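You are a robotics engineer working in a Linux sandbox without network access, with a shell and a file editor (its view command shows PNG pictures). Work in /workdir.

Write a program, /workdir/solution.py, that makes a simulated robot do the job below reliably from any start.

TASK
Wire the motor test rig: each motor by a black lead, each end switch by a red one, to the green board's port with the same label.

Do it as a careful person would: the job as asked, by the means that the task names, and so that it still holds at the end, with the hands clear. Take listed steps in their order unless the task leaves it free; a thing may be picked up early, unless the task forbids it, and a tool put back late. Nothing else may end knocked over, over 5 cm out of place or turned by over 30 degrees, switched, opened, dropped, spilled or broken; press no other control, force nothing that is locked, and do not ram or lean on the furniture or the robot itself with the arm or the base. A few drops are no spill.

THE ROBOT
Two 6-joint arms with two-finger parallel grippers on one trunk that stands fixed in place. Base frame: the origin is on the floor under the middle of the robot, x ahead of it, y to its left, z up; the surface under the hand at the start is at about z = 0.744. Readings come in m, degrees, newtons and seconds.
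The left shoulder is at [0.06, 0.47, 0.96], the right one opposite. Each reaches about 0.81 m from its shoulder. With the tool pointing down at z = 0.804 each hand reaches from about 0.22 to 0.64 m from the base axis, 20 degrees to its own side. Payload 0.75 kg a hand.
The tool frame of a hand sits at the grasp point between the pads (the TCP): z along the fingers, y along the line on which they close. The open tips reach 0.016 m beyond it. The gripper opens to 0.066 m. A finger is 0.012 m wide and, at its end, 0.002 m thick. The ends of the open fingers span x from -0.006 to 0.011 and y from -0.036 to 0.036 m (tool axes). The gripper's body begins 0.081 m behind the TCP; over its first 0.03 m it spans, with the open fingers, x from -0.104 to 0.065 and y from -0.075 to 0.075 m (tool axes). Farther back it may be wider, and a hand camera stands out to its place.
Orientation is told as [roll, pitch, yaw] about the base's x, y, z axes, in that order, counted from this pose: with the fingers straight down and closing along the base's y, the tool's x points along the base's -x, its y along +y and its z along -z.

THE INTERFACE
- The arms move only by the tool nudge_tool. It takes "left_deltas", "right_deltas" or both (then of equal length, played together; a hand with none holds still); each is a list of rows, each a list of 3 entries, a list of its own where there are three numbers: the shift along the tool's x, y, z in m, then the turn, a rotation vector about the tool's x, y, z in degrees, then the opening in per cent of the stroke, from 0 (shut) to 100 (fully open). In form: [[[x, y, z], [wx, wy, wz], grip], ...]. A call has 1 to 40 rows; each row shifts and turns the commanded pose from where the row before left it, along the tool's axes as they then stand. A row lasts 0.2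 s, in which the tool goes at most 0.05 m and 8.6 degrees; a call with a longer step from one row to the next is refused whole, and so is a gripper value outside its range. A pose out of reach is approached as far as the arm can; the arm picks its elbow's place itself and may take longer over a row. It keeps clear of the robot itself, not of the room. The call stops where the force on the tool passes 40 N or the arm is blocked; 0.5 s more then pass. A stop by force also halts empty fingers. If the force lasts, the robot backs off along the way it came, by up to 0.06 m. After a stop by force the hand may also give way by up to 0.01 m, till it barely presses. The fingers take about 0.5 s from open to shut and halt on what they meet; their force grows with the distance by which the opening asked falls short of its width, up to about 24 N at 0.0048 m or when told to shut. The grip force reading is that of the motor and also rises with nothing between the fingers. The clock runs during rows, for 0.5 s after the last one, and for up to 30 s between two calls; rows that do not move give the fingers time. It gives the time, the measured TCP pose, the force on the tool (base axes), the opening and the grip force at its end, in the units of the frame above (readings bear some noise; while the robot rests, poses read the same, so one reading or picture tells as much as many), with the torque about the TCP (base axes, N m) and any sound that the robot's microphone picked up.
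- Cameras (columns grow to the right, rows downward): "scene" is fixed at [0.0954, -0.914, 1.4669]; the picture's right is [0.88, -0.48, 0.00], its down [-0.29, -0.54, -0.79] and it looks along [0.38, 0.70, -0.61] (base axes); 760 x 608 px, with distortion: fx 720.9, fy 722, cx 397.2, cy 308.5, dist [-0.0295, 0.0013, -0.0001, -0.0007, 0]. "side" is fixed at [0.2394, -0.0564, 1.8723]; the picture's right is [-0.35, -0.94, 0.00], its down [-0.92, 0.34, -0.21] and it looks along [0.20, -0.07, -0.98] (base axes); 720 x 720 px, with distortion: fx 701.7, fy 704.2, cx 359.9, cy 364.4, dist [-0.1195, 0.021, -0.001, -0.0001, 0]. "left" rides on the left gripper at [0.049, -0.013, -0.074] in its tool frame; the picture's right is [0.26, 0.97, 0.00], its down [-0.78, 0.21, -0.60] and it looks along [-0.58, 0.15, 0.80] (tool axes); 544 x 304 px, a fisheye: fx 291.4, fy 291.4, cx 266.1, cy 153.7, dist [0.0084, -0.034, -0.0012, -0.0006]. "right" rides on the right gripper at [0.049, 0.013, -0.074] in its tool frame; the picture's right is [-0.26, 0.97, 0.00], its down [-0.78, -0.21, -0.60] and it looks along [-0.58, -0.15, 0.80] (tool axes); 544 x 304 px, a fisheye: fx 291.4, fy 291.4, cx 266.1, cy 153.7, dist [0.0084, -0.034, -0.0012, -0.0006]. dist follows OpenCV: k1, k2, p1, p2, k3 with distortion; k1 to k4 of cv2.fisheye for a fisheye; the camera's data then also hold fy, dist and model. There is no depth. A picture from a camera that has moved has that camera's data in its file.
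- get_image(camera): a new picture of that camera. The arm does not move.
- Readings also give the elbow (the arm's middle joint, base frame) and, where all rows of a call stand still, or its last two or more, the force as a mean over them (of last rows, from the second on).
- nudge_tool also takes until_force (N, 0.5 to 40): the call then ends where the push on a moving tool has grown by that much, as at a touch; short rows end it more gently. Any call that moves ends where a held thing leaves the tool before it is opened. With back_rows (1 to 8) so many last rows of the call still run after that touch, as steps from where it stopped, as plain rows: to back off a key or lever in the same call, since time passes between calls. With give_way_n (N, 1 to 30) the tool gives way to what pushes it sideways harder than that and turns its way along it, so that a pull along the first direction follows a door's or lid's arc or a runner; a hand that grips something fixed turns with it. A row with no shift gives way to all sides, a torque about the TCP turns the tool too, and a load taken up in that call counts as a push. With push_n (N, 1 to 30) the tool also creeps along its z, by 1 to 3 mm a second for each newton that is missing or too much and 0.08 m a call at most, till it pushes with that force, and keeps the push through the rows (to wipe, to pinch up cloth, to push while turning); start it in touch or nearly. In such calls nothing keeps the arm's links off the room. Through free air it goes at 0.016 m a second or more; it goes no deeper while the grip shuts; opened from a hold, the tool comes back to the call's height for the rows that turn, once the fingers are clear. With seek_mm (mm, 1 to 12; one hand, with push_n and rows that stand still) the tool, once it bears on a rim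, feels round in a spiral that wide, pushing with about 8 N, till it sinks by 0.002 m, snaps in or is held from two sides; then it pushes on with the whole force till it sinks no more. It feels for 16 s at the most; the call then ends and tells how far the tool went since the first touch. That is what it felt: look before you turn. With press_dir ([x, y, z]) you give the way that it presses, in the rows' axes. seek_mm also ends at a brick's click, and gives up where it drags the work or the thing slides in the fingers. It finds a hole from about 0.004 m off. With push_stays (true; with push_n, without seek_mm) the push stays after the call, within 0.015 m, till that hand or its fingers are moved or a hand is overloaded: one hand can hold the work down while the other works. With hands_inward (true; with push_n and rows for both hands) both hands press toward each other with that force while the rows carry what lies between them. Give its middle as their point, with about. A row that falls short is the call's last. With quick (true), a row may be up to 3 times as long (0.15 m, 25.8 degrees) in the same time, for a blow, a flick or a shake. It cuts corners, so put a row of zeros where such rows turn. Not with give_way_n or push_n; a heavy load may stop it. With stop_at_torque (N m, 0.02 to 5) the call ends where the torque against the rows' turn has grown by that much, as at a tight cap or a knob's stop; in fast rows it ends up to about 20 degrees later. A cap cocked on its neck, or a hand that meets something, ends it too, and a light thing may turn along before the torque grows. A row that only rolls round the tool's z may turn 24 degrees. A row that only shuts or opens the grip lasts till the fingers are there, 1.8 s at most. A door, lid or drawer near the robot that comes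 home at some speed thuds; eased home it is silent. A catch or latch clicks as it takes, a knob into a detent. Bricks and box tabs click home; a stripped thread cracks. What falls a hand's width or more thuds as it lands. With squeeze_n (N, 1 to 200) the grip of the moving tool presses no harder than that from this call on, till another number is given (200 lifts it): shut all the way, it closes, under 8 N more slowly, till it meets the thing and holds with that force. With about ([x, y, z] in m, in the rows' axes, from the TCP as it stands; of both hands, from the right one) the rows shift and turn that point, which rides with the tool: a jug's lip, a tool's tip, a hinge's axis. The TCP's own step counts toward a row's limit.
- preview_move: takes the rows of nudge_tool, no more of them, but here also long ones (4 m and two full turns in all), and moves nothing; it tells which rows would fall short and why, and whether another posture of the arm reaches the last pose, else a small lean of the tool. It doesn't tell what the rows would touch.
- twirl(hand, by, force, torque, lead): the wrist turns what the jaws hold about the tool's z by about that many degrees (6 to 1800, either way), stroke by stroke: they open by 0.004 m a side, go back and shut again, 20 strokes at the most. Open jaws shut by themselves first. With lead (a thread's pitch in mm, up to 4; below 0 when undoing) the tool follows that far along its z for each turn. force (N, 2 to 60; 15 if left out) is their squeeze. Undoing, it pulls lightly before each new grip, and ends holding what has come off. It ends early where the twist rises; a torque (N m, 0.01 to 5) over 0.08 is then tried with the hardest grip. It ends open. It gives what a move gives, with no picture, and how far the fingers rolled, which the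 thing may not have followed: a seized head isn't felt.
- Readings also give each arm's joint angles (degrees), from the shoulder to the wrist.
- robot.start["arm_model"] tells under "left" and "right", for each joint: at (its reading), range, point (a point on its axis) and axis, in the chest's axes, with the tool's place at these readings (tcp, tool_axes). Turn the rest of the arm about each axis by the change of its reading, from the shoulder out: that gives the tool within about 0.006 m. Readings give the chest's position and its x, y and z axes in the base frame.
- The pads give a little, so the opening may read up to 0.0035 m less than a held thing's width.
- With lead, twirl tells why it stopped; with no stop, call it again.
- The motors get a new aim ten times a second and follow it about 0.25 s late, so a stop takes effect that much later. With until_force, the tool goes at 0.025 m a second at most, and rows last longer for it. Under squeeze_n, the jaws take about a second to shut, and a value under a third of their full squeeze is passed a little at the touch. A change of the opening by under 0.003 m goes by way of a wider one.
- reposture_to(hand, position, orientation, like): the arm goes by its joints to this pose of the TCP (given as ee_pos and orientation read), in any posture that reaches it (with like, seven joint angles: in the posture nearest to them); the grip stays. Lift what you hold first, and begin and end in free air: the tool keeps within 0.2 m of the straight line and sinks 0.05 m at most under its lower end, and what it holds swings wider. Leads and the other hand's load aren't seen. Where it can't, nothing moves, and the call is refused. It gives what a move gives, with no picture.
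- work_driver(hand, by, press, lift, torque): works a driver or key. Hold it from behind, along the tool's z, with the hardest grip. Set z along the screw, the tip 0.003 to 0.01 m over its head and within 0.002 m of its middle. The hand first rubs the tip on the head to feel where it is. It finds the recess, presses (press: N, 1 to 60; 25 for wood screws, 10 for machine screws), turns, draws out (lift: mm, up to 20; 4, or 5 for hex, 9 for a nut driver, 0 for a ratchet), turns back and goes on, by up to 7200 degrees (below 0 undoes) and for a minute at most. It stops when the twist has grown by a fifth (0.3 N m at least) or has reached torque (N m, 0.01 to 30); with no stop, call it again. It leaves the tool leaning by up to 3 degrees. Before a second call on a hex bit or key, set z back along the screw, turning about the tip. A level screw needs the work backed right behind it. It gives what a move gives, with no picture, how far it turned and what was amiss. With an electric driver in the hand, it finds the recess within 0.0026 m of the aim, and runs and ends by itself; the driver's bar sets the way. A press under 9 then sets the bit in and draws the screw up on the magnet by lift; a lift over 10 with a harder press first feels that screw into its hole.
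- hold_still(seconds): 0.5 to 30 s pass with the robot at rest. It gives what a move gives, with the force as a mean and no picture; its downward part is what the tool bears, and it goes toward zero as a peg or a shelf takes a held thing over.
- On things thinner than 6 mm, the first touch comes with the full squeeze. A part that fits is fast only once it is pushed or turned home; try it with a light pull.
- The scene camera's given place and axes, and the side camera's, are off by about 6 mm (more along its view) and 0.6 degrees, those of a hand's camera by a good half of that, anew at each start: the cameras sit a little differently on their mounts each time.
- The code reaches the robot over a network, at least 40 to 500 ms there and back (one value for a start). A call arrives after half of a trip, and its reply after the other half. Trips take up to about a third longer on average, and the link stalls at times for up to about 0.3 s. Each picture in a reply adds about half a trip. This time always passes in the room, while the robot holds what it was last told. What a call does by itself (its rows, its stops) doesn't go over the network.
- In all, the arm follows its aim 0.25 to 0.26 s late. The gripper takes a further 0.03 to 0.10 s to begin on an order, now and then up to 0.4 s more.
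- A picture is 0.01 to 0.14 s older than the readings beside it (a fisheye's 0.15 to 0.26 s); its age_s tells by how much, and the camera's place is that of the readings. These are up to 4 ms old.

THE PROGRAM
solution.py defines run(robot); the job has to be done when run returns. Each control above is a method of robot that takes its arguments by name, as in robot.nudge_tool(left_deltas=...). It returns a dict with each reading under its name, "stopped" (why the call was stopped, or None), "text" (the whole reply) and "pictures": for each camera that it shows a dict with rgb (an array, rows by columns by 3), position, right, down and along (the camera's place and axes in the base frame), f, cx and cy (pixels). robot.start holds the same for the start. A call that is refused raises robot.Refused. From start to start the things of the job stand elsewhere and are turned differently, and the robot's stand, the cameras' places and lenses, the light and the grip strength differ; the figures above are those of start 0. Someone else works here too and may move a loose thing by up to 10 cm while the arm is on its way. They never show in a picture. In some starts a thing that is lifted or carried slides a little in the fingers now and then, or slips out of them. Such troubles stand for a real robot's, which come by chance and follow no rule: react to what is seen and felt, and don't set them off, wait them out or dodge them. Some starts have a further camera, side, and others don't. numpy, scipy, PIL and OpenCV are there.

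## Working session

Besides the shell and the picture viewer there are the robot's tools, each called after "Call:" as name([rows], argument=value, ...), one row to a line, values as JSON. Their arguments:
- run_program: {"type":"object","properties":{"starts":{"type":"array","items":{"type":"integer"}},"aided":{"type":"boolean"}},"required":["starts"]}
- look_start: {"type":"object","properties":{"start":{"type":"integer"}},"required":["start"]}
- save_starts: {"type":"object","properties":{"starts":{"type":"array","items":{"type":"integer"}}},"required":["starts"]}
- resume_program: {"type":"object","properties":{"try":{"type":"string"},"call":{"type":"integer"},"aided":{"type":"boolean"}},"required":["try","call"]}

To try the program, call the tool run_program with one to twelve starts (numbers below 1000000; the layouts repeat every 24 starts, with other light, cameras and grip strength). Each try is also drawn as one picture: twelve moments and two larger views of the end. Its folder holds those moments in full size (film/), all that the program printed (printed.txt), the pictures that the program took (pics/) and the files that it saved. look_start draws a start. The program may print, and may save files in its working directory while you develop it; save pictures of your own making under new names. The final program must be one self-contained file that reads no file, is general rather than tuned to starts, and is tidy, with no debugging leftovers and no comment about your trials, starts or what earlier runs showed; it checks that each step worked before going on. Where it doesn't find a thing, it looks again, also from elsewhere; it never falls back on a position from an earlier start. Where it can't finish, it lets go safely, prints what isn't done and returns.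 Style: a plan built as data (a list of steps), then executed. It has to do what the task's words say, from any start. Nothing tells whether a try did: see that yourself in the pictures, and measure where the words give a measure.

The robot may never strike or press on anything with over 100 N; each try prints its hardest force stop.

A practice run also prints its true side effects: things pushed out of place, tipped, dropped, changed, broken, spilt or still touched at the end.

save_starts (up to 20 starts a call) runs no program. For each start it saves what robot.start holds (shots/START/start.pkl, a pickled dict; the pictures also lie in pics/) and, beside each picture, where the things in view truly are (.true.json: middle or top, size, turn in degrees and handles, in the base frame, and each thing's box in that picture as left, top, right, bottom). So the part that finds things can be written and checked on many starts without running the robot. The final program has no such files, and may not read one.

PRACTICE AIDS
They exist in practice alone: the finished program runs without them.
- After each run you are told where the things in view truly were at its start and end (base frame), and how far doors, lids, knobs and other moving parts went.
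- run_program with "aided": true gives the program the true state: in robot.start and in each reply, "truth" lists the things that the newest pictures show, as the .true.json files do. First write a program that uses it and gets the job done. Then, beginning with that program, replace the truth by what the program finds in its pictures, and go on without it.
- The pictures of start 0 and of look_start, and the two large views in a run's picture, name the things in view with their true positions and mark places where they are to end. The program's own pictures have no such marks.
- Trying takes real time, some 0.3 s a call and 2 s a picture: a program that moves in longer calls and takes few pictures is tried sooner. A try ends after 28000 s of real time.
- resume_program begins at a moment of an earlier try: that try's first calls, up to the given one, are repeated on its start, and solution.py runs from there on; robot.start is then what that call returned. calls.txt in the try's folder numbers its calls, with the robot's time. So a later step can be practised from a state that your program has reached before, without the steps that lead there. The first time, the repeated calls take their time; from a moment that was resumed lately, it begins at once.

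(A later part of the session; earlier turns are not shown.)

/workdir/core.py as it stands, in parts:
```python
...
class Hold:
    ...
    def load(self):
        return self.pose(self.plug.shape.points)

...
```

```bash
cd /workdir && awk '/^> #664 advance/,/^> #725 advance/' runs/030_start20/log.txt | grep -v "look [lr] .*pinch" | cut -c1-200 | grep -v "nud l [0-9]* .*op 0.066" | head -70; python3 -c "
import pickle,core
s=pickle.load(open('runs/030_start20/p681.pkl','rb'))
for t in s['truth']: print(t)
print(core.PORTS*1000, core.BACKS*1000)"; cat sm.py
```

```text
> #664 advance(0) t=1234 real=2152 filled=[1, 2, 4, 5, 6, 7, 8, 10, 11]
    #665 nud l 13  [0.3265, 0.0918, 0.9836] [-0.7, 11.0, -1.7] F [-2.2, 4.0, -1.2] op 0.0659 q [8.8, 92.2, 49.2] t 1237.1
    #667 nud l 9  [0.3252, 0.22, 0.9807] [-0.8, 11.3, -1.6] F [2.0, -2.5, 0.9] op 0.0659 q [7.6, 84.7, 36.4] t 1239.8
    #669 nud l 9  [0.3263, 0.3552, 0.9817] [-1.2, 11.0, -1.4] F [2.4, -1.4, 0.3] op 0.0659 q [4.7, 83.5, 17.8] t 1242.6
    #671 nud l 9  [0.3274, 0.4892, 0.9821] [-1.8, 10.5, -1.3] F [2.2, 0.5, 0.9] op 0.0659 q [0.7, 83.8, -5.9] t 1245.4
    #673 nud l 7  [0.281, 0.5141, 1.0526] [-1.1, 0.7, -1.8] F [1.8, -0.5, 0.6] op 0.0659 q [0.9, 90.0, -13.9] t 1247.6
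    #674 nud r 23  [0.3287, -0.0532, 0.9801] [-1.7, 10.2, 1.3] F [-3.1, -4.4, -0.3] op 0.0656 q [7.2, 98.5, 53.4] t 1253.1
    #676 nud r 9  [0.3266, -0.1852, 0.9754] [-1.7, 11.0, 1.0] F [2.9, 2.8, 0.1] op 0.0656 q [6.2, 86.6, 41.6] t 1255.8
    #678 nud r 9  [0.3279, -0.3184, 0.9796] [-1.4, 11.3, 0.9] F [3.1, 0.4, -0.1] op 0.0656 q [3.7, 84.4, 25.3] t 1258.4
    #680 nud r 9  [0.3271, -0.4525, 0.9823] [-0.6, 11.3, 1.3] F [1.6, 0.1, 0.2] op 0.0656 q [-0.1, 84.4, 2.4] t 1261.1
   survey s681 views 8 plugs 3 mated 2 wall 0.320 minscore 0.83 norig 0 [(6, 'Be[135.   64.4   8.6]h-20')]
> #681 pick(Be[135.   64.4   8.6]h-20,left,Gm90t0c0.0) 
    #682 nud r 8  [0.2759, -0.5167, 1.0514] [-0.4, 1.4, 1.0] F [2.4, -0.9, 0.9] op 0.0656 q [-0.7, 90.3, -12.7] t 1273.7
    #683 nud l 40  [0.4571, 0.0859, 0.8713] [-0.8, -3.0, 158.8] F [-4.0, 4.5, -0.8] op 0.0449 q [0.4, 85.3, -157.4] t 1282.4
    #684 nud l 3  [0.4598, 0.083, 0.8294] [-0.5, -2.5, 158.5] F [1.1, -1.0, 0.6] op 0.0449 q [0.4, 79.1, -157.7] t 1283.6
   rest#685 Be[130.3  65.1   8.5]h-19 tilt[ -1.  -11.8] moved[-4.9  0.9 -1.8] sc 0.88
    #686 nud l 9  [0.4567, 0.0871, 0.7896] [9.5, -15.9, 178.8] F [-1.9, 2.0, 0.2] op 0.0449 q [17.3, 80.0, -146.1] t 1286.9
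     err [ 2.4 -2.   4.5] goal [129.4  65.5  27.1]
   rest#687 Be[130.1  64.6  10.7]h-18 tilt[ -0.4 -19. ] moved[-0.4 -0.3  1. ] sc 0.74
    #688 nud l 5  [0.4536, 0.0888, 0.7652] [9.1, -16.5, 179.4] F [-1.2, 0.3, 0.5] op 0.0378 q [17.5, 77.7, -146.5] t 1289.1
     err [-0.9 -0.2  0.1] goal [129.4  65.5   7.1]
    #689 nud l 4  [0.4538, 0.0888, 0.7643] [9.2, -16.5, 179.5] F [2.6, -1.2, 4.6] op 0.0099 q [17.6, 77.4, -146.5] t 1290.7
    #690 nud l 5  [0.4492, 0.092, 0.7928] [8.1, -18.1, 179.6] F [-1.1, 0.9, -1.1] op 0.0098 q [17.5, 82.3, -145.2] t 1292.2
   grasp left swing82 tw20 roll8 op 0.0098
< pick False
> #690 swing_round(0) 
    #691 nud l 16  [0.5307, 0.1661, 0.8003] [-50.9, -6.0, 141.1] F [-2.4, 4.1, 1.0] op 0.0099 q [-49.0, 87.7, -162.9] t 1297.7
    #692 nud l 5  [0.5269, 0.1654, 0.7651] [-51.0, -6.3, 140.7] F [-3.1, 4.0, 1.2] op 0.0098 q [-49.3, 85.8, -160.7] t 1299.3
    #693 nud l 3  [0.528, 0.1648, 0.7645] [-51.1, -6.1, 140.5] F [-4.2, 4.5, 1.6] op 0.0098 q [-49.5, 85.6, -160.7] t 1300.5
     err [-1.  -1.7 -1.7] goal [215.6 149.5  17.8]
    #694 nud l 3 {'squeeze_n': 200} [0.5282, 0.1649, 0.7649] [-51.2, -6.1, 140.5] F [-1.7, 1.4, 0.9] op 0.0356 q [-49.5, 85.6, -160.7] t 1302.3
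    #695 nud l 6  [0.5293, 0.1657, 0.803] [-51.4, -6.9, 140.5] F [5.1, -4.8, -2.4] op 0.0357 q [-49.5, 88.2, -163.9] t 1304.0
> #695 advance(0) t=1304 real=2243 filled=[1, 2, 4, 5, 6, 7, 8, 10, 11]
    #696 nud l 33  [0.3278, 0.0897, 0.9774] [-0.2, 11.5, -1.6] F [0.7, -1.2, -1.0] op 0.0658 q [8.9, 92.3, 49.2] t 1311.5
    #698 nud l 9  [0.3261, 0.2209, 0.9799] [-0.7, 11.4, -1.3] F [1.9, -2.0, 0.6] op 0.0658 q [7.6, 84.8, 36.5] t 1314.2
    #700 nud l 9  [0.3271, 0.3546, 0.9826] [-1.4, 10.9, -1.5] F [2.4, -1.1, 0.2] op 0.0658 q [4.9, 83.5, 17.7] t 1316.9
    #702 nud l 9  [0.3286, 0.4912, 0.9823] [-1.5, 10.2, -1.3] F [2.2, 0.4, 0.3] op 0.0658 q [0.4, 83.6, -6.1] t 1319.6
    #704 nud l 7  [0.2826, 0.5133, 1.0522] [-1.0, 0.6, -1.8] F [1.5, -0.7, 1.3] op 0.0658 q [0.8, 89.7, -13.6] t 1322.0
    #705 nud r 23  [0.3263, -0.0548, 0.9797] [-1.7, 10.3, 1.0] F [-2.6, -3.9, -0.5] op 0.0656 q [7.3, 98.0, 53.7] t 1327.3
    #707 nud r 9  [0.3278, -0.1849, 0.9756] [-1.8, 10.9, 1.0] F [1.9, 2.6, 0.1] op 0.0656 q [6.1, 86.8, 41.6] t 1330.0
    #709 nud r 9  [0.3271, -0.3189, 0.9789] [-1.2, 11.0, 1.3] F [3.2, 1.9, -0.1] op 0.0656 q [3.7, 83.9, 24.9] t 1332.7
    #711 nud r 9  [0.327, -0.4531, 0.9793] [-0.7, 11.5, 0.9] F [2.2, 0.2, -0.2] op 0.0656 q [-0.1, 84.1, 2.7] t 1335.4
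   survey s712 views 8 plugs 3 mated 2 wall 0.320 minscore 0.85 norig 0 [(6, 'Be[215.6 135.6   9.5]h4')]
> #712 pick(Be[215.6 135.6   9.5]h4,left,Gm70t0c0.5) 
    #713 nud r 8  [0.2764, -0.517, 1.05] [-0.4, 1.6, 0.8] F [2.8, 0.2, 1.7] op 0.0656 q [-0.7, 90.1, -12.4] t 1348.6
    #714 nud l 38  [0.5332, 0.1584, 0.8288] [-0.4, 16.3, -176.8] F [-2.2, 1.4, 0.2] op 0.045 q [-13.2, 55.1, -133.2] t 1356.9
   rest#715 Be[214.6 135.2   9.2]h4 tilt[ 0.7 -3.4] moved[-1.  -0.4 -0.3] sc 0.85
    #716 nud l 6  [0.531, 0.1583, 0.7809] [0.8, 15.5, -176.7] F [0.1, 0.0, 0.1] op 0.045 q [-12.5, 48.7, -132.8] t 1359.4
     err [ 0.4  0.5 -0.2] goal [213.9 135.1  27.7]
   rest#717 Be[213.6 135.6   9.9]h4 tilt[ 0.1 -8.7] moved[-1.1  0.4 -0.2] sc 0.80
    #718 nud l 4  [0.5313, 0.1566, 0.7798] [0.0, 10.5, -177.9] F [-3.8, 2.5, 1.2] op 0.0309 q [-7.8, 55.7, -138.1] t 1361.2
     err [ 0.9 -1.1  1. ] goal [212.8 135.6  24.5]
    #719 nud l 4  [0.5308, 0.1588, 0.7627] [0.2, 10.3, -177.5] F [0.8, -1.7, 1.9] op 0.0309 q [-7.7, 53.8, -137.7] t 1362.5
     err [ 0.3  1.  -0.1] goal [212.8 135.6   8.5]
    #720 nud l 4  [0.5293, 0.1599, 0.7606] [-0.2, 9.8, -177.4] F [-3.5, 1.3, 3.0] op 0.01 q [-7.8, 54.2, -137.6] t 1364.1
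    #721 nud l 5  [0.5242, 0.1648, 0.7869] [-1.6, 8.4, -177.2] F [0.1, -0.1, -1.9] op 0.01 q [-7.5, 59.1, -137.9] t 1365.7
   grasp left swing70 tw0 roll-0 op 0.01
< pick False
> #721 swing_round(0) 
    #722 nud l 17  [0.5521, 0.2096, 0.8028] [-50.8, 2.2, 141.8] F [0.8, 0.6, 1.4] op 0.0099 q [-53.3, 74.9, -151.7] t 1371.3
    #723 nud l 6  [0.5483, 0.2105, 0.7641] [-51.4, 0.9, 141.6] F [-2.8, 4.1, 1.7] op 0.0099 q [-54.1, 73.9, -149.7] t 1373.1
     err [-0.1  0.1 -1.3] goal [235.6 192.3  17.3]
    #724 nud l 3 {'squeeze_n': 200} [0.5484, 0.2107, 0.7644] [-51.5, 0.9, 141.6] F [-0.4, 1.4, 0.6] op 0.0355 q [-54.2, 74.0, -149.7] t 1374.9
    #725 nud l 6  [0.5496, 0.2096, 0.8031] [-51.5, 1.0, 141.5] F [4.0, -2.6, -1.3] op 0.0355 q [-53.5, 75.9, -152.5] t 1376.7
> #725 advance(0) t=1377 real=2339 filled=[1, 2, 4, 5, 6, 7, 8, 10, 11]
{'name': 'motor lead', 'centre': [0.366, 0.199, 0.824], 'corners': [[0.306, 0.305, 0.822], [0.448, 0.088, 0.754], [0.448, 0.088, 0.754], [0.306, 0.305, 0.822]], 'top_z': 0.874}
{'name': 'motor plug', 'centre': [0.46, 0.084, 0.75], 'size': [0.017, 0.011, 0.027], 'yaw': 161.0, 'tilt': 71, 'foot_top_z': [0.738, 0.763]}
{'name': 'motor plug', 'centre': [0.306, 0.305, 0.809], 'size': [0.017, 0.011, 0.027], 'yaw': -90.0, 'tilt': 1, 'foot_top_z': [0.795, 0.822]}
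{'name': 'motor lead', 'centre': [0.596, -0.14, 0.743], 'corners': [[0.591, 0.025, 0.745], [0.601, -0.306, 0.745], [0.601, -0.306, 0.745], [0.591, 0.025, 0.745]], 'top_z': 0.746}
{'name': 'motor plug', 'centre': [0.591, 0.038, 0.745], 'size': [0.017, 0.011, 0.027], 'yaw': 2.0, 'tilt': 90, 'foot_top_z': [0.74, 0.751]}
{'name': 'motor plug', 'centre': [0.601, -0.319, 0.745], 'size': [0.017, 0.011, 0.027], 'yaw': 2.0, 'tilt': 90, 'foot_top_z': [0.74, 0.751]}
{'name': 'motor lead', 'centre': [0.338, 0.116, 0.843], 'corners': [[0.296, 0.0, 0.792], [0.316, 0.014, 0.816], [0.331, 0.213, 0.861], [0.306, 0.235, 0.821]], 'top_z': 0.866}
{'name': 'motor plug', 'centre': [0.306, 0.235, 0.809], 'size': [0.017, 0.011, 0.027], 'yaw': 88.0, 'tilt': 0, 'foot_top_z': [0.795, 0.822]}
{'name': 'motor plug', 'centre': [0.295, 0.0, 0.774], 'size': [0.017, 0.011, 0.027], 'yaw': -91.0, 'tilt': 3, 'foot_top_z': [0.761, 0.788]}
{'name': 'motor lead', 'centre': [0.317, -0.076, 0.86], 'corners': [[0.295, 0.041, 0.792], [0.306, -0.195, 0.822], [0.314, -0.187, 0.857], [0.295, 0.041, 0.792]], 'top_z': 0.893}
{'name': 'motor plug', 'centre': [0.295, 0.04, 0.774], 'size': [0.017, 0.011, 0.027], 'yaw': 90.0, 'tilt': 1, 'foot_top_z': [0.761, 0.788]}
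{'name': 'motor plug', 'centre': [0.306, -0.195, 0.808], 'size': [0.017, 0.011, 0.027], 'yaw': -90.0, 'tilt': 0, 'foot_top_z': [0.795, 0.822]}
{'name': 'switch lead', 'centre': [0.359, 0.079, 0.83], 'corners': [[0.3, 0.162, 0.786], [0.365, -0.03, 0.795], [0.38, -0.009, 0.818], [0.318, 0.157, 0.829]], 'top_z': 0.856}
{'name': 'switch plug', 'centre': [0.3, 0.162, 0.773], 'size': [0.013, 0.011, 0.027], 'yaw': 90.0, 'tilt': 1, 'foot_top_z': [0.759, 0.786]}
{'name': 'switch plug', 'centre': [0.366, -0.03, 0.774], 'size': [0.013, 0.011, 0.027], 'yaw': -91.0, 'tilt': 1, 'foot_top_z': [0.761, 0.788]}
{'name': 'switch lead', 'centre': [0.356, -0.039, 0.832], 'corners': [[0.3, -0.122, 0.785], [0.315, -0.118, 0.832], [0.374, 0.058, 0.813], [0.366, 0.071, 0.795]], 'top_z': 0.857}
[[ -30.    60.    27.6]
 [ -30.    20.    27.6]
 [ -30.   -20.    27.6]
 [ -30.   -60.    27.6]
 [  41.1   50.    27.6]
 [  41.1  -50.    27.6]
 [ -19.1  285.    61.8]
 [ -19.1  215.    61.8]
 [ -19.1 -215.    61.8]
 [ -19.1 -285.    61.8]
 [ -25.   142.    25.8]
 [ -25.  -142.    25.8]] [[30.5  0.  -2.2]
 [30.5  0.  -2.2]
 [30.5  0.  -2.2]
 [30.5  0.  -2.2]
 [ 9.5  0.   0. ]
 [ 9.5  0.   0. ]
 [ 9.5  0.   0. ]
 [ 9.5  0.   0. ]
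 [ 9.5  0.   0. ]
 [ 9.5  0.   0. ]
 [ 9.5  0.   0. ]
 [ 9.5  0.   0. ]]
import sys,cv2,glob,numpy as np
from lib import mosaic
# usage: sm.py name dir y0 y1 scale cols n1 n2 ...   (y in mm, rig frame)
name,d,y0,y1,sc,cols=sys.argv[1:7]; ims=[]
for n in sys.argv[7:]:
    dd,n=(n.split(':') if ':' in n else (d,n))
    im=cv2.imread(f'runs/{dd}/s{int(n):03d}.jpg'); im=im[:, 560-int(y1):560-int(y0)].copy()
    cv2.putText(im,f'{dd[4:]} s{n}',(4,16),0,0.5,(0,255,255),1); ims.append(im[...,::-1])
mosaic(ims,name,cols=int(cols),scale=float(sc))
```

```bash
cd /workdir && python3 sm.py a 030_start20 0 600 0.8 3 627 681 712 743 773 805 955 1013 1206 2>&1 | tail -3; sed -n 1,75p parts/p2_models.py
```

```text
>  - Layout of the output array img is incompatible with cv::Mat
>  - Expected Ptr<cv::UMat> for argument 'img'

# ---------------------------------------------------------------- the rig
COLOURS = dict(wood=(190, 150, 90), board=(35, 90, 45), white=(215, 210, 195), red=(180, 50, 40), green=(60, 145, 65),
               blue=(55, 90, 155), yellow=(200, 150, 40), table=(115, 125, 130), dark=(40, 40, 40), grey=(120, 120, 115))
PLANK_Z, BOARD_Z = 0.009, 0.0168
BOARD_PORTS = [(-0.030, y, 0.0276) for y in (0.06, 0.02, -0.02, -0.06)] + [(0.0411, y, 0.0276) for y in (0.05, -0.05)]
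PART_PORTS = [(-0.0191, y, 0.0618) for y in (0.285, 0.215, -0.215, -0.285)] + [(-0.025, y, 0.0258) for y in (0.142, -0.142)]
PORTS = np.array(BOARD_PORTS + PART_PORTS)
WIDE = np.array([1, 1, 1, 1, 0, 0] * 2, bool)
# From a port's mouth to the top edge against which a held plug is set upright: the port's own, or the heat sink's behind it.
BACKS = np.array([(0.0305, 0, -0.0022)] * 4 + [(0.0095, 0, 0)] * 8)
LABELS = np.array([(-0.053, y, BOARD_Z, 0.018, 0.030) for _, y, _ in BOARD_PORTS[:4]]
                  + [(0.0192, y, BOARD_Z, 0.018, 0.056) for _, y, _ in BOARD_PORTS[4:]]
                  + [(-0.057, y, PLANK_Z, 0.018, 0.04 if abs(y) > 0.2 else 0.06) for _, y, _ in PART_PORTS])
LABEL_COLOURS = "red green blue yellow red green red blue green yellow green red".split()
# Boxes standing on the table: middle x, middle y, top z, size x, size y.
SOLIDS = np.array([(0, 0, PLANK_Z, 0.159, 0.659), (0, 0, BOARD_Z, 0.135, 0.19)]
                  + [(*p, 0.019, 0.022 if wide else 0.019) for p, wide in zip(PORTS, WIDE)]
                  + [(-0.007, y, 0.025, 0.015, 0.015) for _, y, _ in BOARD_PORTS[:4]]
                  + [box for _, y, _ in PART_PORTS[:4] for box in ((-0.009, y, 0.051, 0.044, 0.043), (0.014, y, 0.056, 0.004, 0.05), (0.027, y, 0.038, 0.024, 0.015))]
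                  + [(0.009, y, 0.019, 0.02, 0.022) for _, y, _ in PART_PORTS[4:]])

def outline(x, y, z, a, b, inside, outside, counts):
    colour = unit(np.subtract(COLOURS[inside], COLOURS[outside]))
    corners = [np.array([x + i * a / 2, y + j * b / 2, z]) for i, j in ((1, 1), (-1, 1), (-1, -1), (1, -1))]
    return np.vstack([edge(corners[i], corners[(i + 1) % 4], out, colour, counts[i % 2])
                      for i, out in enumerate(((0, 1, 0), (-1, 0, 0), (0, -1, 0), (1, 0, 0)))])

def rig_edges():
    parts = [outline(0, 0, PLANK_Z, 0.1588, 0.6586, "wood", "table", (16, 70)), outline(0, 0, BOARD_Z, 0.135, 0.1898, "board", "wood", (16, 24))]
    for i, (port, wide) in enumerate(zip(PORTS, WIDE)):
        parts.append(outline(*port, 0.019, 0.022 if wide else 0.019, "white", "grey", (5, 6)))
        parts.append(outline(*port, 0.0065, 0.0137 if wide else 0.0096, "dark", "white", (2, 4)))
        parts.append(outline(*LABELS[i], LABEL_COLOURS[i], "board" if i < 6 else "wood", (4, 8)))
    parts += [outline(-0.013, y, 0.011, 0.055, 0.038, "red", "wood", (10, 5)) for _, y, _ in PART_PORTS[4:]]
    return np.vstack(parts)

RIG_EDGES = rig_edges()

def unhidden(points, eye, solids=SOLIDS):
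    half = np.column_stack([solids[:, 3:] / 2 - 5e-4, solids[:, 2] - 5e-4])
    middle = np.column_stack([solids[:, :2], np.zeros(len(solids))])
    d = (eye - points)[:, None] + 1e-12
    a, b = (middle - half - points[:, None]) / d, (middle + half - points[:, None]) / d
    return ~(np.maximum(a, b).min(-1) > np.maximum(np.minimum(a, b).max(-1), 0)).any(1)

def rig_heights():
    heights = np.zeros((200, 700))
    for x, y, z, a, b in SOLIDS[np.argsort(SOLIDS[:, 2])] * 1000:
        heights[round(x - a / 2) + 100:round(x + a / 2) + 100, round(y - b / 2) + 350:round(y + b / 2) + 350] = z / 1000
    return heights

HEIGHTS = rig_heights()

def floor_height(points):
    """The height of the rig, or 0 for the table, under points in the rig's frame."""
    return HEIGHTS[np.clip(points[..., 0] * 1000 + 100, 0, 199).astype(int), np.clip(points[..., 1] * 1000 + 350, 0, 699).astype(int)]

def rig_model(eye):
    return RIG_EDGES[unhidden(RIG_EDGES[:, :3], eye)]

# ---------------------------------------------------------------- plugs
THICK, BODY, NOSE = 0.011, 0.0197, 0.0073
LEAD_RADIUS, ROUND = 0.0018, 0.001
WARM, DARKER = unit([1.0, 0.6, 0.25]), -unit([0.2, 1.0, 1.0])

class PlugShape:
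    """A plug as it lies, flat or on its edge: origin at the shoulder, x up, y across, z along the nose.

    Wide plugs belong to the black leads. Called with an eye's place, it gives the edges seen from there."""
    def __init__(self, wide, on_edge):
        self.wide, self.on_edge = wide, on_edge
        sizes = np.array([(THICK, 0.017), (0.005, 0.012)] if wide else [(THICK, 0.013), (0.005, 0.0082)])
        (self.thick, self.width), self.nose_size = sizes[:, ::-1] if on_edge else sizes
        signs = np.array([(a, b, c) for a in (-1, 1) for b in (-1, 1) for c in (-1, 1)])
        self.half, self.middle = np.array([self.thick, self.width, BODY]) / 2, np.array([0, 0, -BODY / 2])
```

```bash
cd /workdir && python3 sm.py a 030_start20 0 560 0.9 3 627 681 712 743 773 805 955 1013 1206 2>&1 | tail -3
```

```text
(no output)
```

View /workdir/v/a.png

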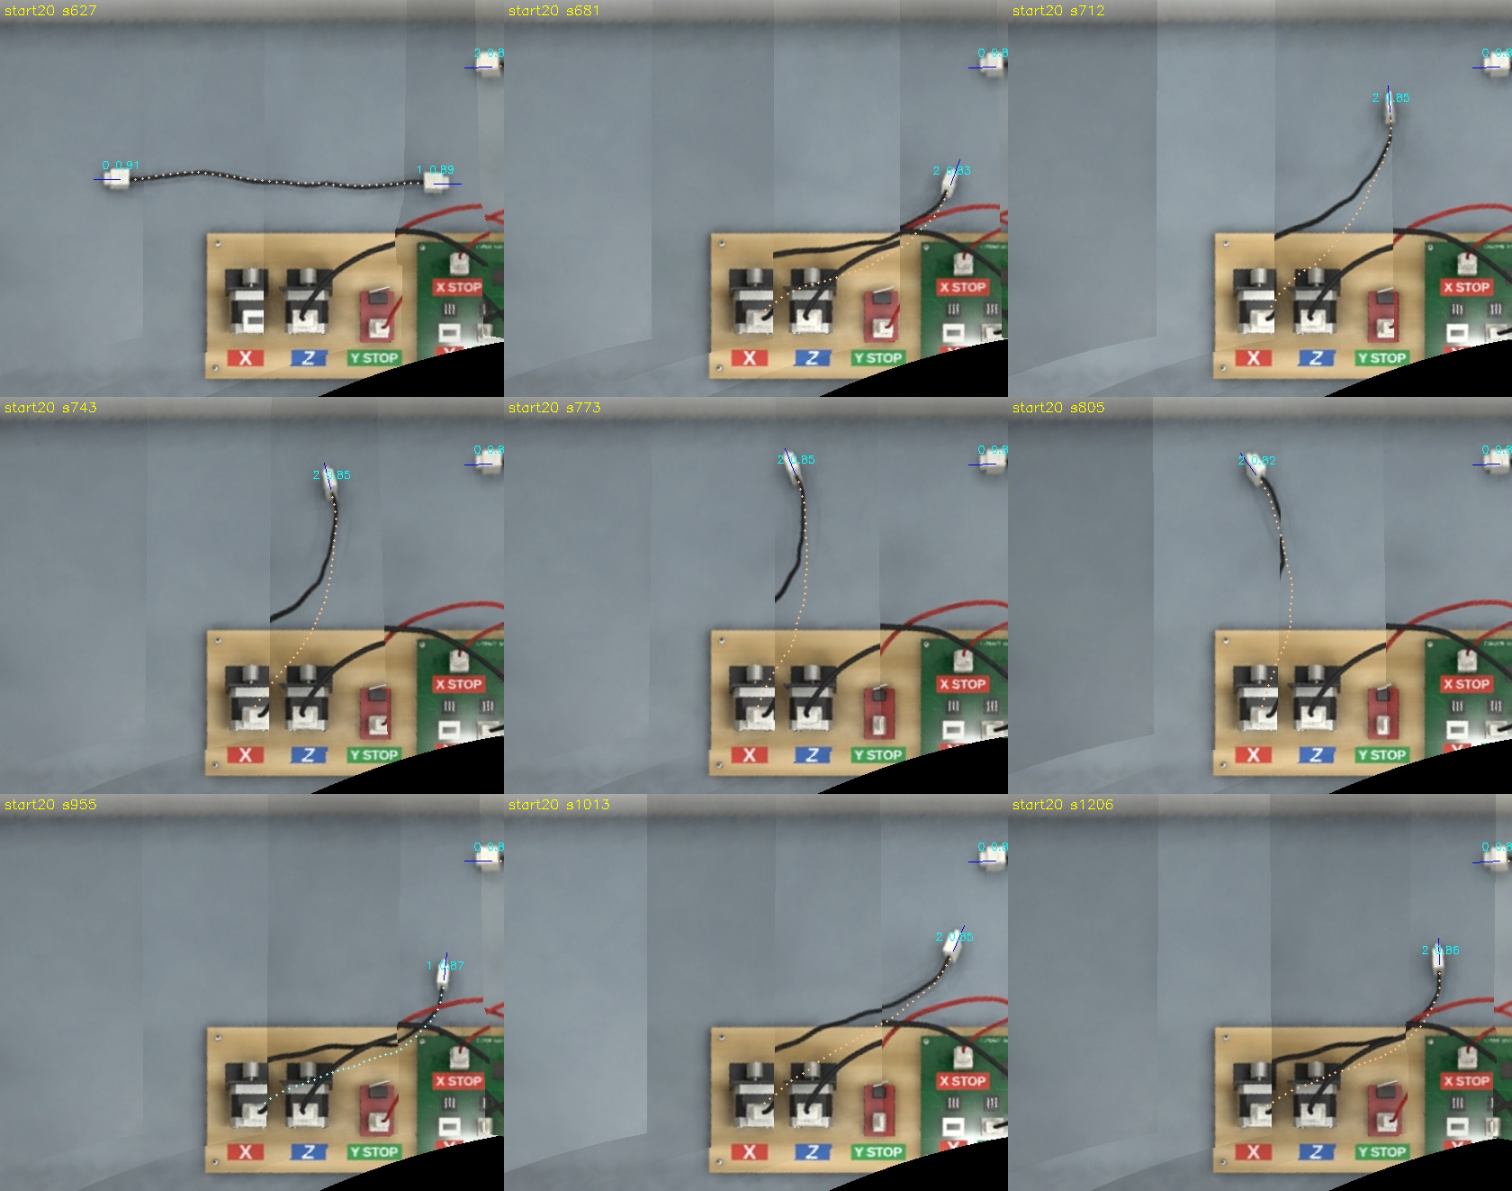

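```bash
cd /workdir && grep -A3 "^> .*swing_round" runs/030_start20/log.txt | grep -B1 "err" | cut -c1-170 | grep nud; echo; grep -h "rest#.*Be" runs/030_start20/log.txt | cut -c1-120; for r in 028 029 030; do grep -l "survey.*'Be" runs/${r}_*/log.txt; done
```

```text
    #723 nud l 6  [0.5483, 0.2105, 0.7641] [-51.4, 0.9, 141.6] F [-2.8, 4.1, 1.7] op 0.0099 q [-54.1, 73.9, -149.7] t 1373.1
    #753 nud l 6  [0.5606, 0.2565, 0.7649] [-51.4, 1.6, 136.2] F [-0.4, 0.9, 1.2] op 0.0099 q [-61.4, 62.4, -146.3] t 1440.0
    #815 nud l 6  [0.5399, 0.3017, 0.7647] [-51.5, 1.4, 146.5] F [-2.0, 1.8, 1.2] op 0.0098 q [-58.8, 66.1, -140.3] t 1574.5
    #965 nud l 5  [0.4769, 0.1275, 0.7745] [-53.5, -10.8, -38.8] F [-2.7, 1.4, 1.4] op 0.0098 q [55.3, 77.3, -45.8] t 1847.8
    #994 nud l 5  [0.4774, 0.1259, 0.7749] [-53.6, -10.7, -39.2] F [-4.2, 0.9, 0.6] op 0.0098 q [55.1, 77.9, -45.4] t 1911.7
    #1023 nud l 5  [0.4769, 0.1269, 0.7741] [-53.8, -10.3, -39.2] F [-4.0, 1.7, 0.1] op 0.0098 q [55.0, 78.3, -45.1] t 1970.9
    #1052 nud l 6  [0.4756, 0.1252, 0.776] [-53.7, -10.8, -38.7] F [-2.9, -0.3, 0.6] op 0.0097 q [55.6, 77.2, -45.6] t 2030.9
    #1081 nud l 6  [0.4764, 0.1264, 0.776] [-53.7, -10.7, -39.3] F [-3.4, 1.4, 1.2] op 0.0099 q [55.1, 78.1, -45.5] t 2094.0
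    #1217 nud l 6  [0.5458, 0.1835, 0.7637] [50.9, 1.5, -40.2] F [-3.0, 3.7, 1.5] op 0.0095 q [-51.9, 78.0, 24.5] t 2347.8
    #1342 nud l 6  [0.5402, 0.3018, 0.7633] [-51.4, -1.7, 150.5] F [-3.0, 1.6, 1.4] op 0.0099 q [-54.5, 71.7, -144.6] t 2629.8

   rest#685 Be[130.3  65.1   8.5]h-19 tilt[ -1.  -11.8] moved[-4.9  0.9 -1.8] sc 0.88
   rest#687 Be[130.1  64.6  10.7]h-18 tilt[ -0.4 -19. ] moved[-0.4 -0.3  1. ] sc 0.74
   rest#715 Be[214.6 135.2   9.2]h4 tilt[ 0.7 -3.4] moved[-1.  -0.4 -0.3] sc 0.85
   rest#717 Be[213.6 135.6   9.9]h4 tilt[ 0.1 -8.7] moved[-1.1  0.4 -0.2] sc 0.80
   rest#746 Be[236.1 193.    9.6]h15 tilt[ 1.7 -6.7] moved[-2.2  0.1 -0.6] sc 0.86
   rest#748 Be[236.8 192.9   9.9]h15 tilt[ 0.3 -5.7] moved[ 0.8 -0.1  0.5] sc 0.82
   rest#776 Be[253.8 237.6   9.7]h23 tilt[ 4.6 -7.1] moved[-1.3  0.8 -0.5] sc 0.87
   rest#778 Be[254.3 237.6  10.1]h23 tilt[ 5.1 -6.3] moved[0.4 0.1 0.5] sc 0.82
   rest#808 Be[253.3 285.2   9.3]h36 tilt[ 2.7 -3. ] moved[-0.6  0.4 -0.3] sc 0.86
   rest#810 Be[253.2 285.1   9.4]h36 tilt[ 2.2 -4.1] moved[-0.1 -0.1 -0. ] sc 0.83
   rest#958 Be[133.5  67.6   8.7]h-6 tilt[-0.9  1.2] moved[-1.   0.4  0.4] sc 0.83
   rest#960 Be[133.3  67.4   9.2]h-7 tilt[-0.1  1.9] moved[-0.3 -0.2  0.6] sc 0.80
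   rest#987 Be[166.6  61.5   9.7]h-25 tilt[14.2  1.4] moved[-1.3 -0.   1.3] sc 0.78
   rest#989 Be[166.4  61.7   9.8]h-25 tilt[15.6  1.7] moved[-0.2  0.2  0.1] sc 0.79
   rest#1016 Be[165.8  60.8   9.4]h-24 tilt[12.3  1.9] moved[-0.5 -0.3  1. ] sc 0.81
   rest#1018 Be[164.4  62.2   8.5]h-24 tilt[12.8  1.7] moved[-1.4  1.4 -0.9] sc 0.78
   rest#1045 Be[167.   61.8   9.6]h-24 tilt[14.3  2.2] moved[-1.1  0.3  0.7] sc 0.81
   rest#1047 Be[166.7  62.1  10.4]h-24 tilt[15.5  1.6] moved[-0.3  0.3  0.6] sc 0.79
   rest#1074 Be[165.4  60.6   9.2]h-25 tilt[13.1  1.7] moved[-1.1 -0.   0.8] sc 0.82
   rest#1076 Be[164.9  61.    9.3]h-25 tilt[13.5  1.7] moved[-0.4  0.4  0.1] sc 0.78
   rest#1209 Be[149.8  81.5   8.6]h3 tilt[-0.3  1. ] moved[-0.8  0.7  0.1] sc 0.85
   rest#1211 Be[150.   81.1   9.1]h2 tilt[0.2 1.2] moved[ 0.2 -0.4  0.5] sc 0.81
   rest#1239 Be[233.4 174.6   8.9]h24 tilt[ 2.9 -1.3] moved[-0.2  0.4 -0.4] sc 0.83
   rest#1241 Be[233.9 174.5   9.1]h24 tilt[ 2.1 -1.6] moved[ 0.5 -0.   0.2] sc 0.80
   rest#1271 Be[250.  222.9   9.2]h34 tilt[10.1  0.8] moved[-0.1  0.6  0. ] sc 0.88
   rest#1273 Be[249.4 222.3   9.7]h34 tilt[10.  -1.6] moved[-0.6 -0.6  0.1] sc 0.81
   rest#1302 Be[226.7 244.6   9.4]h52 tilt[ 1.9 -0.2] moved[ 0.3  0.9 -0.3] sc 0.85
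   rest#1304 Be[226.8 244.2   9.1]h52 tilt[ 1.6 -2.4] moved[ 0.1 -0.4 -0.7] sc 0.83
   rest#1334 Be[225.  320.    9.1]h63 tilt[ 1.3 -1.4] moved[ 0.3  0.9 -0.5] sc 0.87
   rest#1336 Be[224.9 319.9   9.1]h64 tilt[ 1.2 -3.1] moved[-0.1 -0.1 -0.3] sc 0.83
runs/028_start11/log.txt
runs/028_start2/log.txt
runs/028_start3/log.txt
runs/028_start4/log.txt
runs/028_start6/log.txt
runs/028_start9/log.txt
runs/030_start20/log.txt
```

```bash
cd /workdir && python3 stats.py 028 029 027 | grep -A1 -e "pick Be" -e "==" | grep -v "^--" | cut -c1-150 | awk '/^==/{h=$0;next} /pick Be/{if(h)print h; h=""; print; getline; print "     -> " $0}' | head -60; grep -h "survey.*'Be" runs/028_*/log.txt | cut -c1-160 | head -20
```

```text
== runs/028_start11/log.txt
#849 P3: s866 v8 n1/0 pick Be146,-84,z9h130Gm90t0c0.0 R70 SWING
     -> #881 P3: s898 v8 n1/0 pick B101,-50h137Gs63t0c0.0 R44 SWING ! the fingers don't hold the plug by its sides
== runs/028_start2/log.txt
#780 P7: s797 v8 n8/8 ov-0.51 ov0.19 TOP pick Be160,440,z9h76Gm90t48c2.4 L90 LAY135,480,222,121
     -> #814 P7: s831 v8 n8/8 ov-0.68 ov0.68 TOP pick Be205,138,z9h-16Gm57t0c0.8 L57 LAY135,480,222,120
#915 P2: s932 v8 n7/6 pick Be210,142,z9h-54Gm70t0c0.5 L70 SWING
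     -> #947 P2: s964 v8 n7/6 pick B214,96h-67Gm90t0c3.5 R90 SWING
#981 P2: s998 v8 n7/6 pick Be241,145,z9h-43Gm126t0c0.9 ! the plug isn't where it was seen
     -> #1000 P2: s1017 v8 n7/6 pick Be242,144,z8h-42Gm126t0c0.9 L-54 SWING
#1030 P2: s1047 v8 n7/4 pick Be142,24,z8h-88Gm70t20c1.5 R-110 SWING
     -> #1064 P2: s1081 v8 n7/4 DRAW POP#1091 L38 LAY135,510,244,157 CHECK[4,5,10,11]
== runs/028_start3/log.txt
#668 P2: s686 v8 n7/6 pick Be217,152,z9h78Gm70t35c2.2 L-110 SWING
     -> #701 P2: s718 v8 n7/6 pick Be178,10,z8h13Gm110t35c4.0 ! the plug isn't where it was seen
#720 P2: s737 v8 n7/6 pick Be177,11,z9h13Gm110t20c3.2 R-89 SWING
     -> #751 P2: s768 v8 n7/6 pick Be133,-6,z10h16Gm90t0c0.0 R-90 SWING
#1175 P6: s1192 v8 n4/4 pick Be190,283,z10h155Gm90t0c0.0 L110 LAY201,390,135,26
     -> #1209 P6: s1226 v8 n4/4 pick Be190,290,z9h167Gm90t0c0.0 L-110 LAY223,480,245,111
== runs/028_start4/log.txt
#829 P1: s846 v8 n5/4 pick Be175,-68,z9h-50Gm90t0c1.8 R-90 SWING
     -> #859 P1: s876 v8 n4/2 pick Be158,-0,z9h-4Gm90t0c1.8 L-90 SWING
#888 P1: s905 v8 n5/2 pick Be217,-134,z9h-69Gm110t0c0.5 R110 SWING
     -> #919 P1: s937 v8 n5/2 pick B239,-296h-88Gm90t0c1.8 R90 SWING
#1081 P1: s1098 v8 n5/2 pick Be144,-7,z10h-29Gm57t-35c2.6 R-110 SWING
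     -> #1113 P1: s1130 v8 n5/2 pick Be176,-12,z10h-21Gm90t0c1.8 R-90 SWING
#1145 P1: s1162 v8 n5/2 pick Be260,-178,z9h-68Gm90t0c1.8 R90 SWING
     -> #1176 P1: s1194 v8 n5/2 pick Be243,-250,z10h-97Gm57t0c0.8 R-110 SWING
== runs/028_start6/log.txt
#521 P2: s538 v8 n7/6 pick Be174,22,z8h-74Gm90t0c0.0 R87 SWING
     -> #554 P2: s571 v8 n7/6 pick B161,4h-76Gs74t0c1.7 R68 SWING ! the fingers don't hold the plug by its sides
== runs/028_start9/log.txt
#559 P0: s576 v8 n3/2 pick Be127,101,z8h20Gm90t0c0.0 R-90 SWING
     -> #588 P0: s605 v8 n3/2 pick Be186,126,z8h40Gm110t0c0.5 R-70 SWING
#618 P0: s635 v8 n3/2 pick Be202,187,z8h57Gm126t0c0.9 ! the plug isn't where it was seen
     -> #638 P0: s655 v8 n3/2 pick Be202,187,z8h59Gm126t0c0.9 R-61 SWING
#668 P0: s685 v8 n3/2 pick Be206,208,z8h71Gm57t0c0.8 R57 SWING
     -> #697 P0: s714 v8 n3/2 DRAW POP#724 L38 LAY135,480,135,110 CHECK[1,2,4,5,7,8,10,11]
#801 P0: s818 v8 n3/2 pick Be144,77,z8h37Gm90t0c0.0 R-90 SWING
     -> #833 P0: s850 v8 n3/2 pick Be193,162,z8h61Gm70t0c0.5 R70 SWING
#864 P0: s881 v8 n3/2 pick Be213,149,z9h45Gm110t0c0.5 R-70 SWING
     -> #896 P0: s913 v8 n3/2 pick Be198,180,z8h67Gm57t0c0.8 R57 SWING
#931 P0: s948 v8 n3/2 pick Be223,173,z8h52Gm126t0c0.9 ! the plug isn't where it was seen
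     -> #951 P0: s968 v8 n3/2 DRAW POP#978 L38 LAY135,480,179,113 CHECK[1,2,4,5,7,8,10,11]
#1000 P6: s1017 v8 n4/4 pick Be287,308,z8h170Gm57t0c0.8 L-123 LAY135,480,179,113
     -> #1033 P6: s1050 v8 n4/4 pick B200,62h128Gm90t0c0.0 R72 LAY135,480,179,113
   survey s866 views 8 plugs 1 mated 0 wall 0.320 minscore 0.69 norig 0 [(9, 'Be[146.2 -84.5   8.6]h130')]
   survey s932 views 8 plugs 7 mated 6 wall 0.320 minscore 0.74 norig 0 [(7, 'Be[210.4 142.5   9.3]h-54')]
   survey s998 views 8 plugs 7 mated 6 wall 0.320 minscore 0.71 norig 0 [(7, 'Be[241.2 144.8   8.8]h-43')]
   survey s1017 views 8 plugs 7 mated 6 wall 0.320 minscore 0.69 norig 0 [(7, 'Be[241.9 144.5   8.4]h-42')]
   survey s1047 views 8 plugs 7 mated 4 wall 0.320 minscore 0.73 norig 0 [(7, 'Be[142.   24.3   8.3]h-88')]
   survey s686 views 8 plugs 7 mated 6 wall 0.320 minscore 0.84 norig 0 [(7, 'Be[217.1 152.    8.6]h78')]
   survey s718 views 8 plugs 7 mated 6 wall 0.320 minscore 0.77 norig 0 [(7, 'Be[177.9  10.5   8.5]h13')]
   survey s737 views 8 plugs 7 mated 6 wall 0.320 minscore 0.79 norig 0 [(7, 'Be[177.4  10.8   8.8]h13')]
   survey s768 views 8 plugs 7 mated 6 wall 0.320 minscore 0.80 norig 0 [(7, 'Be[133.   -6.    9.7]h16')]
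   survey s813 views 15 plugs 7 mated 6 wall 0.320 minscore 0.81 norig 0 [(7, 'Be[116.2 -21.3   9. ]h5')]
   survey s846 views 8 plugs 5 mated 4 wall 0.320 minscore 0.66 norig 0 [(8, 'Be[174.9 -67.9   8.6]h-50')]
   survey s876 views 8 plugs 4 mated 2 wall 0.320 minscore 0.83 norig 0 [(8, 'Be[158.3  -0.2   9.4]h-4')]
   survey s905 views 8 plugs 5 mated 2 wall 0.320 minscore 0.67 norig 0 [(8, 'Be[ 216.6 -133.8    8.6]h-69')]
   survey s1098 views 8 plugs 5 mated 2 wall 0.320 minscore 0.66 norig 0 [(8, 'Be[143.6  -7.4   9.7]h-29')]
   survey s1130 views 8 plugs 5 mated 2 wall 0.320 minscore 0.78 norig 0 [(8, 'Be[175.8 -12.1   9.6]h-21')]
   survey s1162 views 8 plugs 5 mated 2 wall 0.320 minscore 0.75 norig 0 [(8, 'Be[ 260.  -178.4    8.7]h-68')]
   survey s1194 views 8 plugs 5 mated 2 wall 0.320 minscore 0.74 norig 0 [(8, 'Be[ 243.3 -249.9    9.8]h-97')]
   survey s538 views 8 plugs 7 mated 6 wall 0.320 minscore 0.71 norig 0 [(7, 'Be[174.4  21.5   8.4]h-74')]
   survey s576 views 8 plugs 3 mated 2 wall 0.320 minscore 0.81 norig 1 [(6, 'Be[127.1 100.7   8.3]h20')]
   survey s605 views 8 plugs 3 mated 2 wall 0.320 minscore 0.75 norig 1 [(6, 'Be[186.4 126.    8.3]h40')]
```

```bash
cd /workdir && python3 sm.py a 030_start22 -560 560 0.55 3 48 484 515 549 582 615 648 680 717 752 786 825 863 903 937 2>&1 | tail -3
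```

```text
(no output)
```

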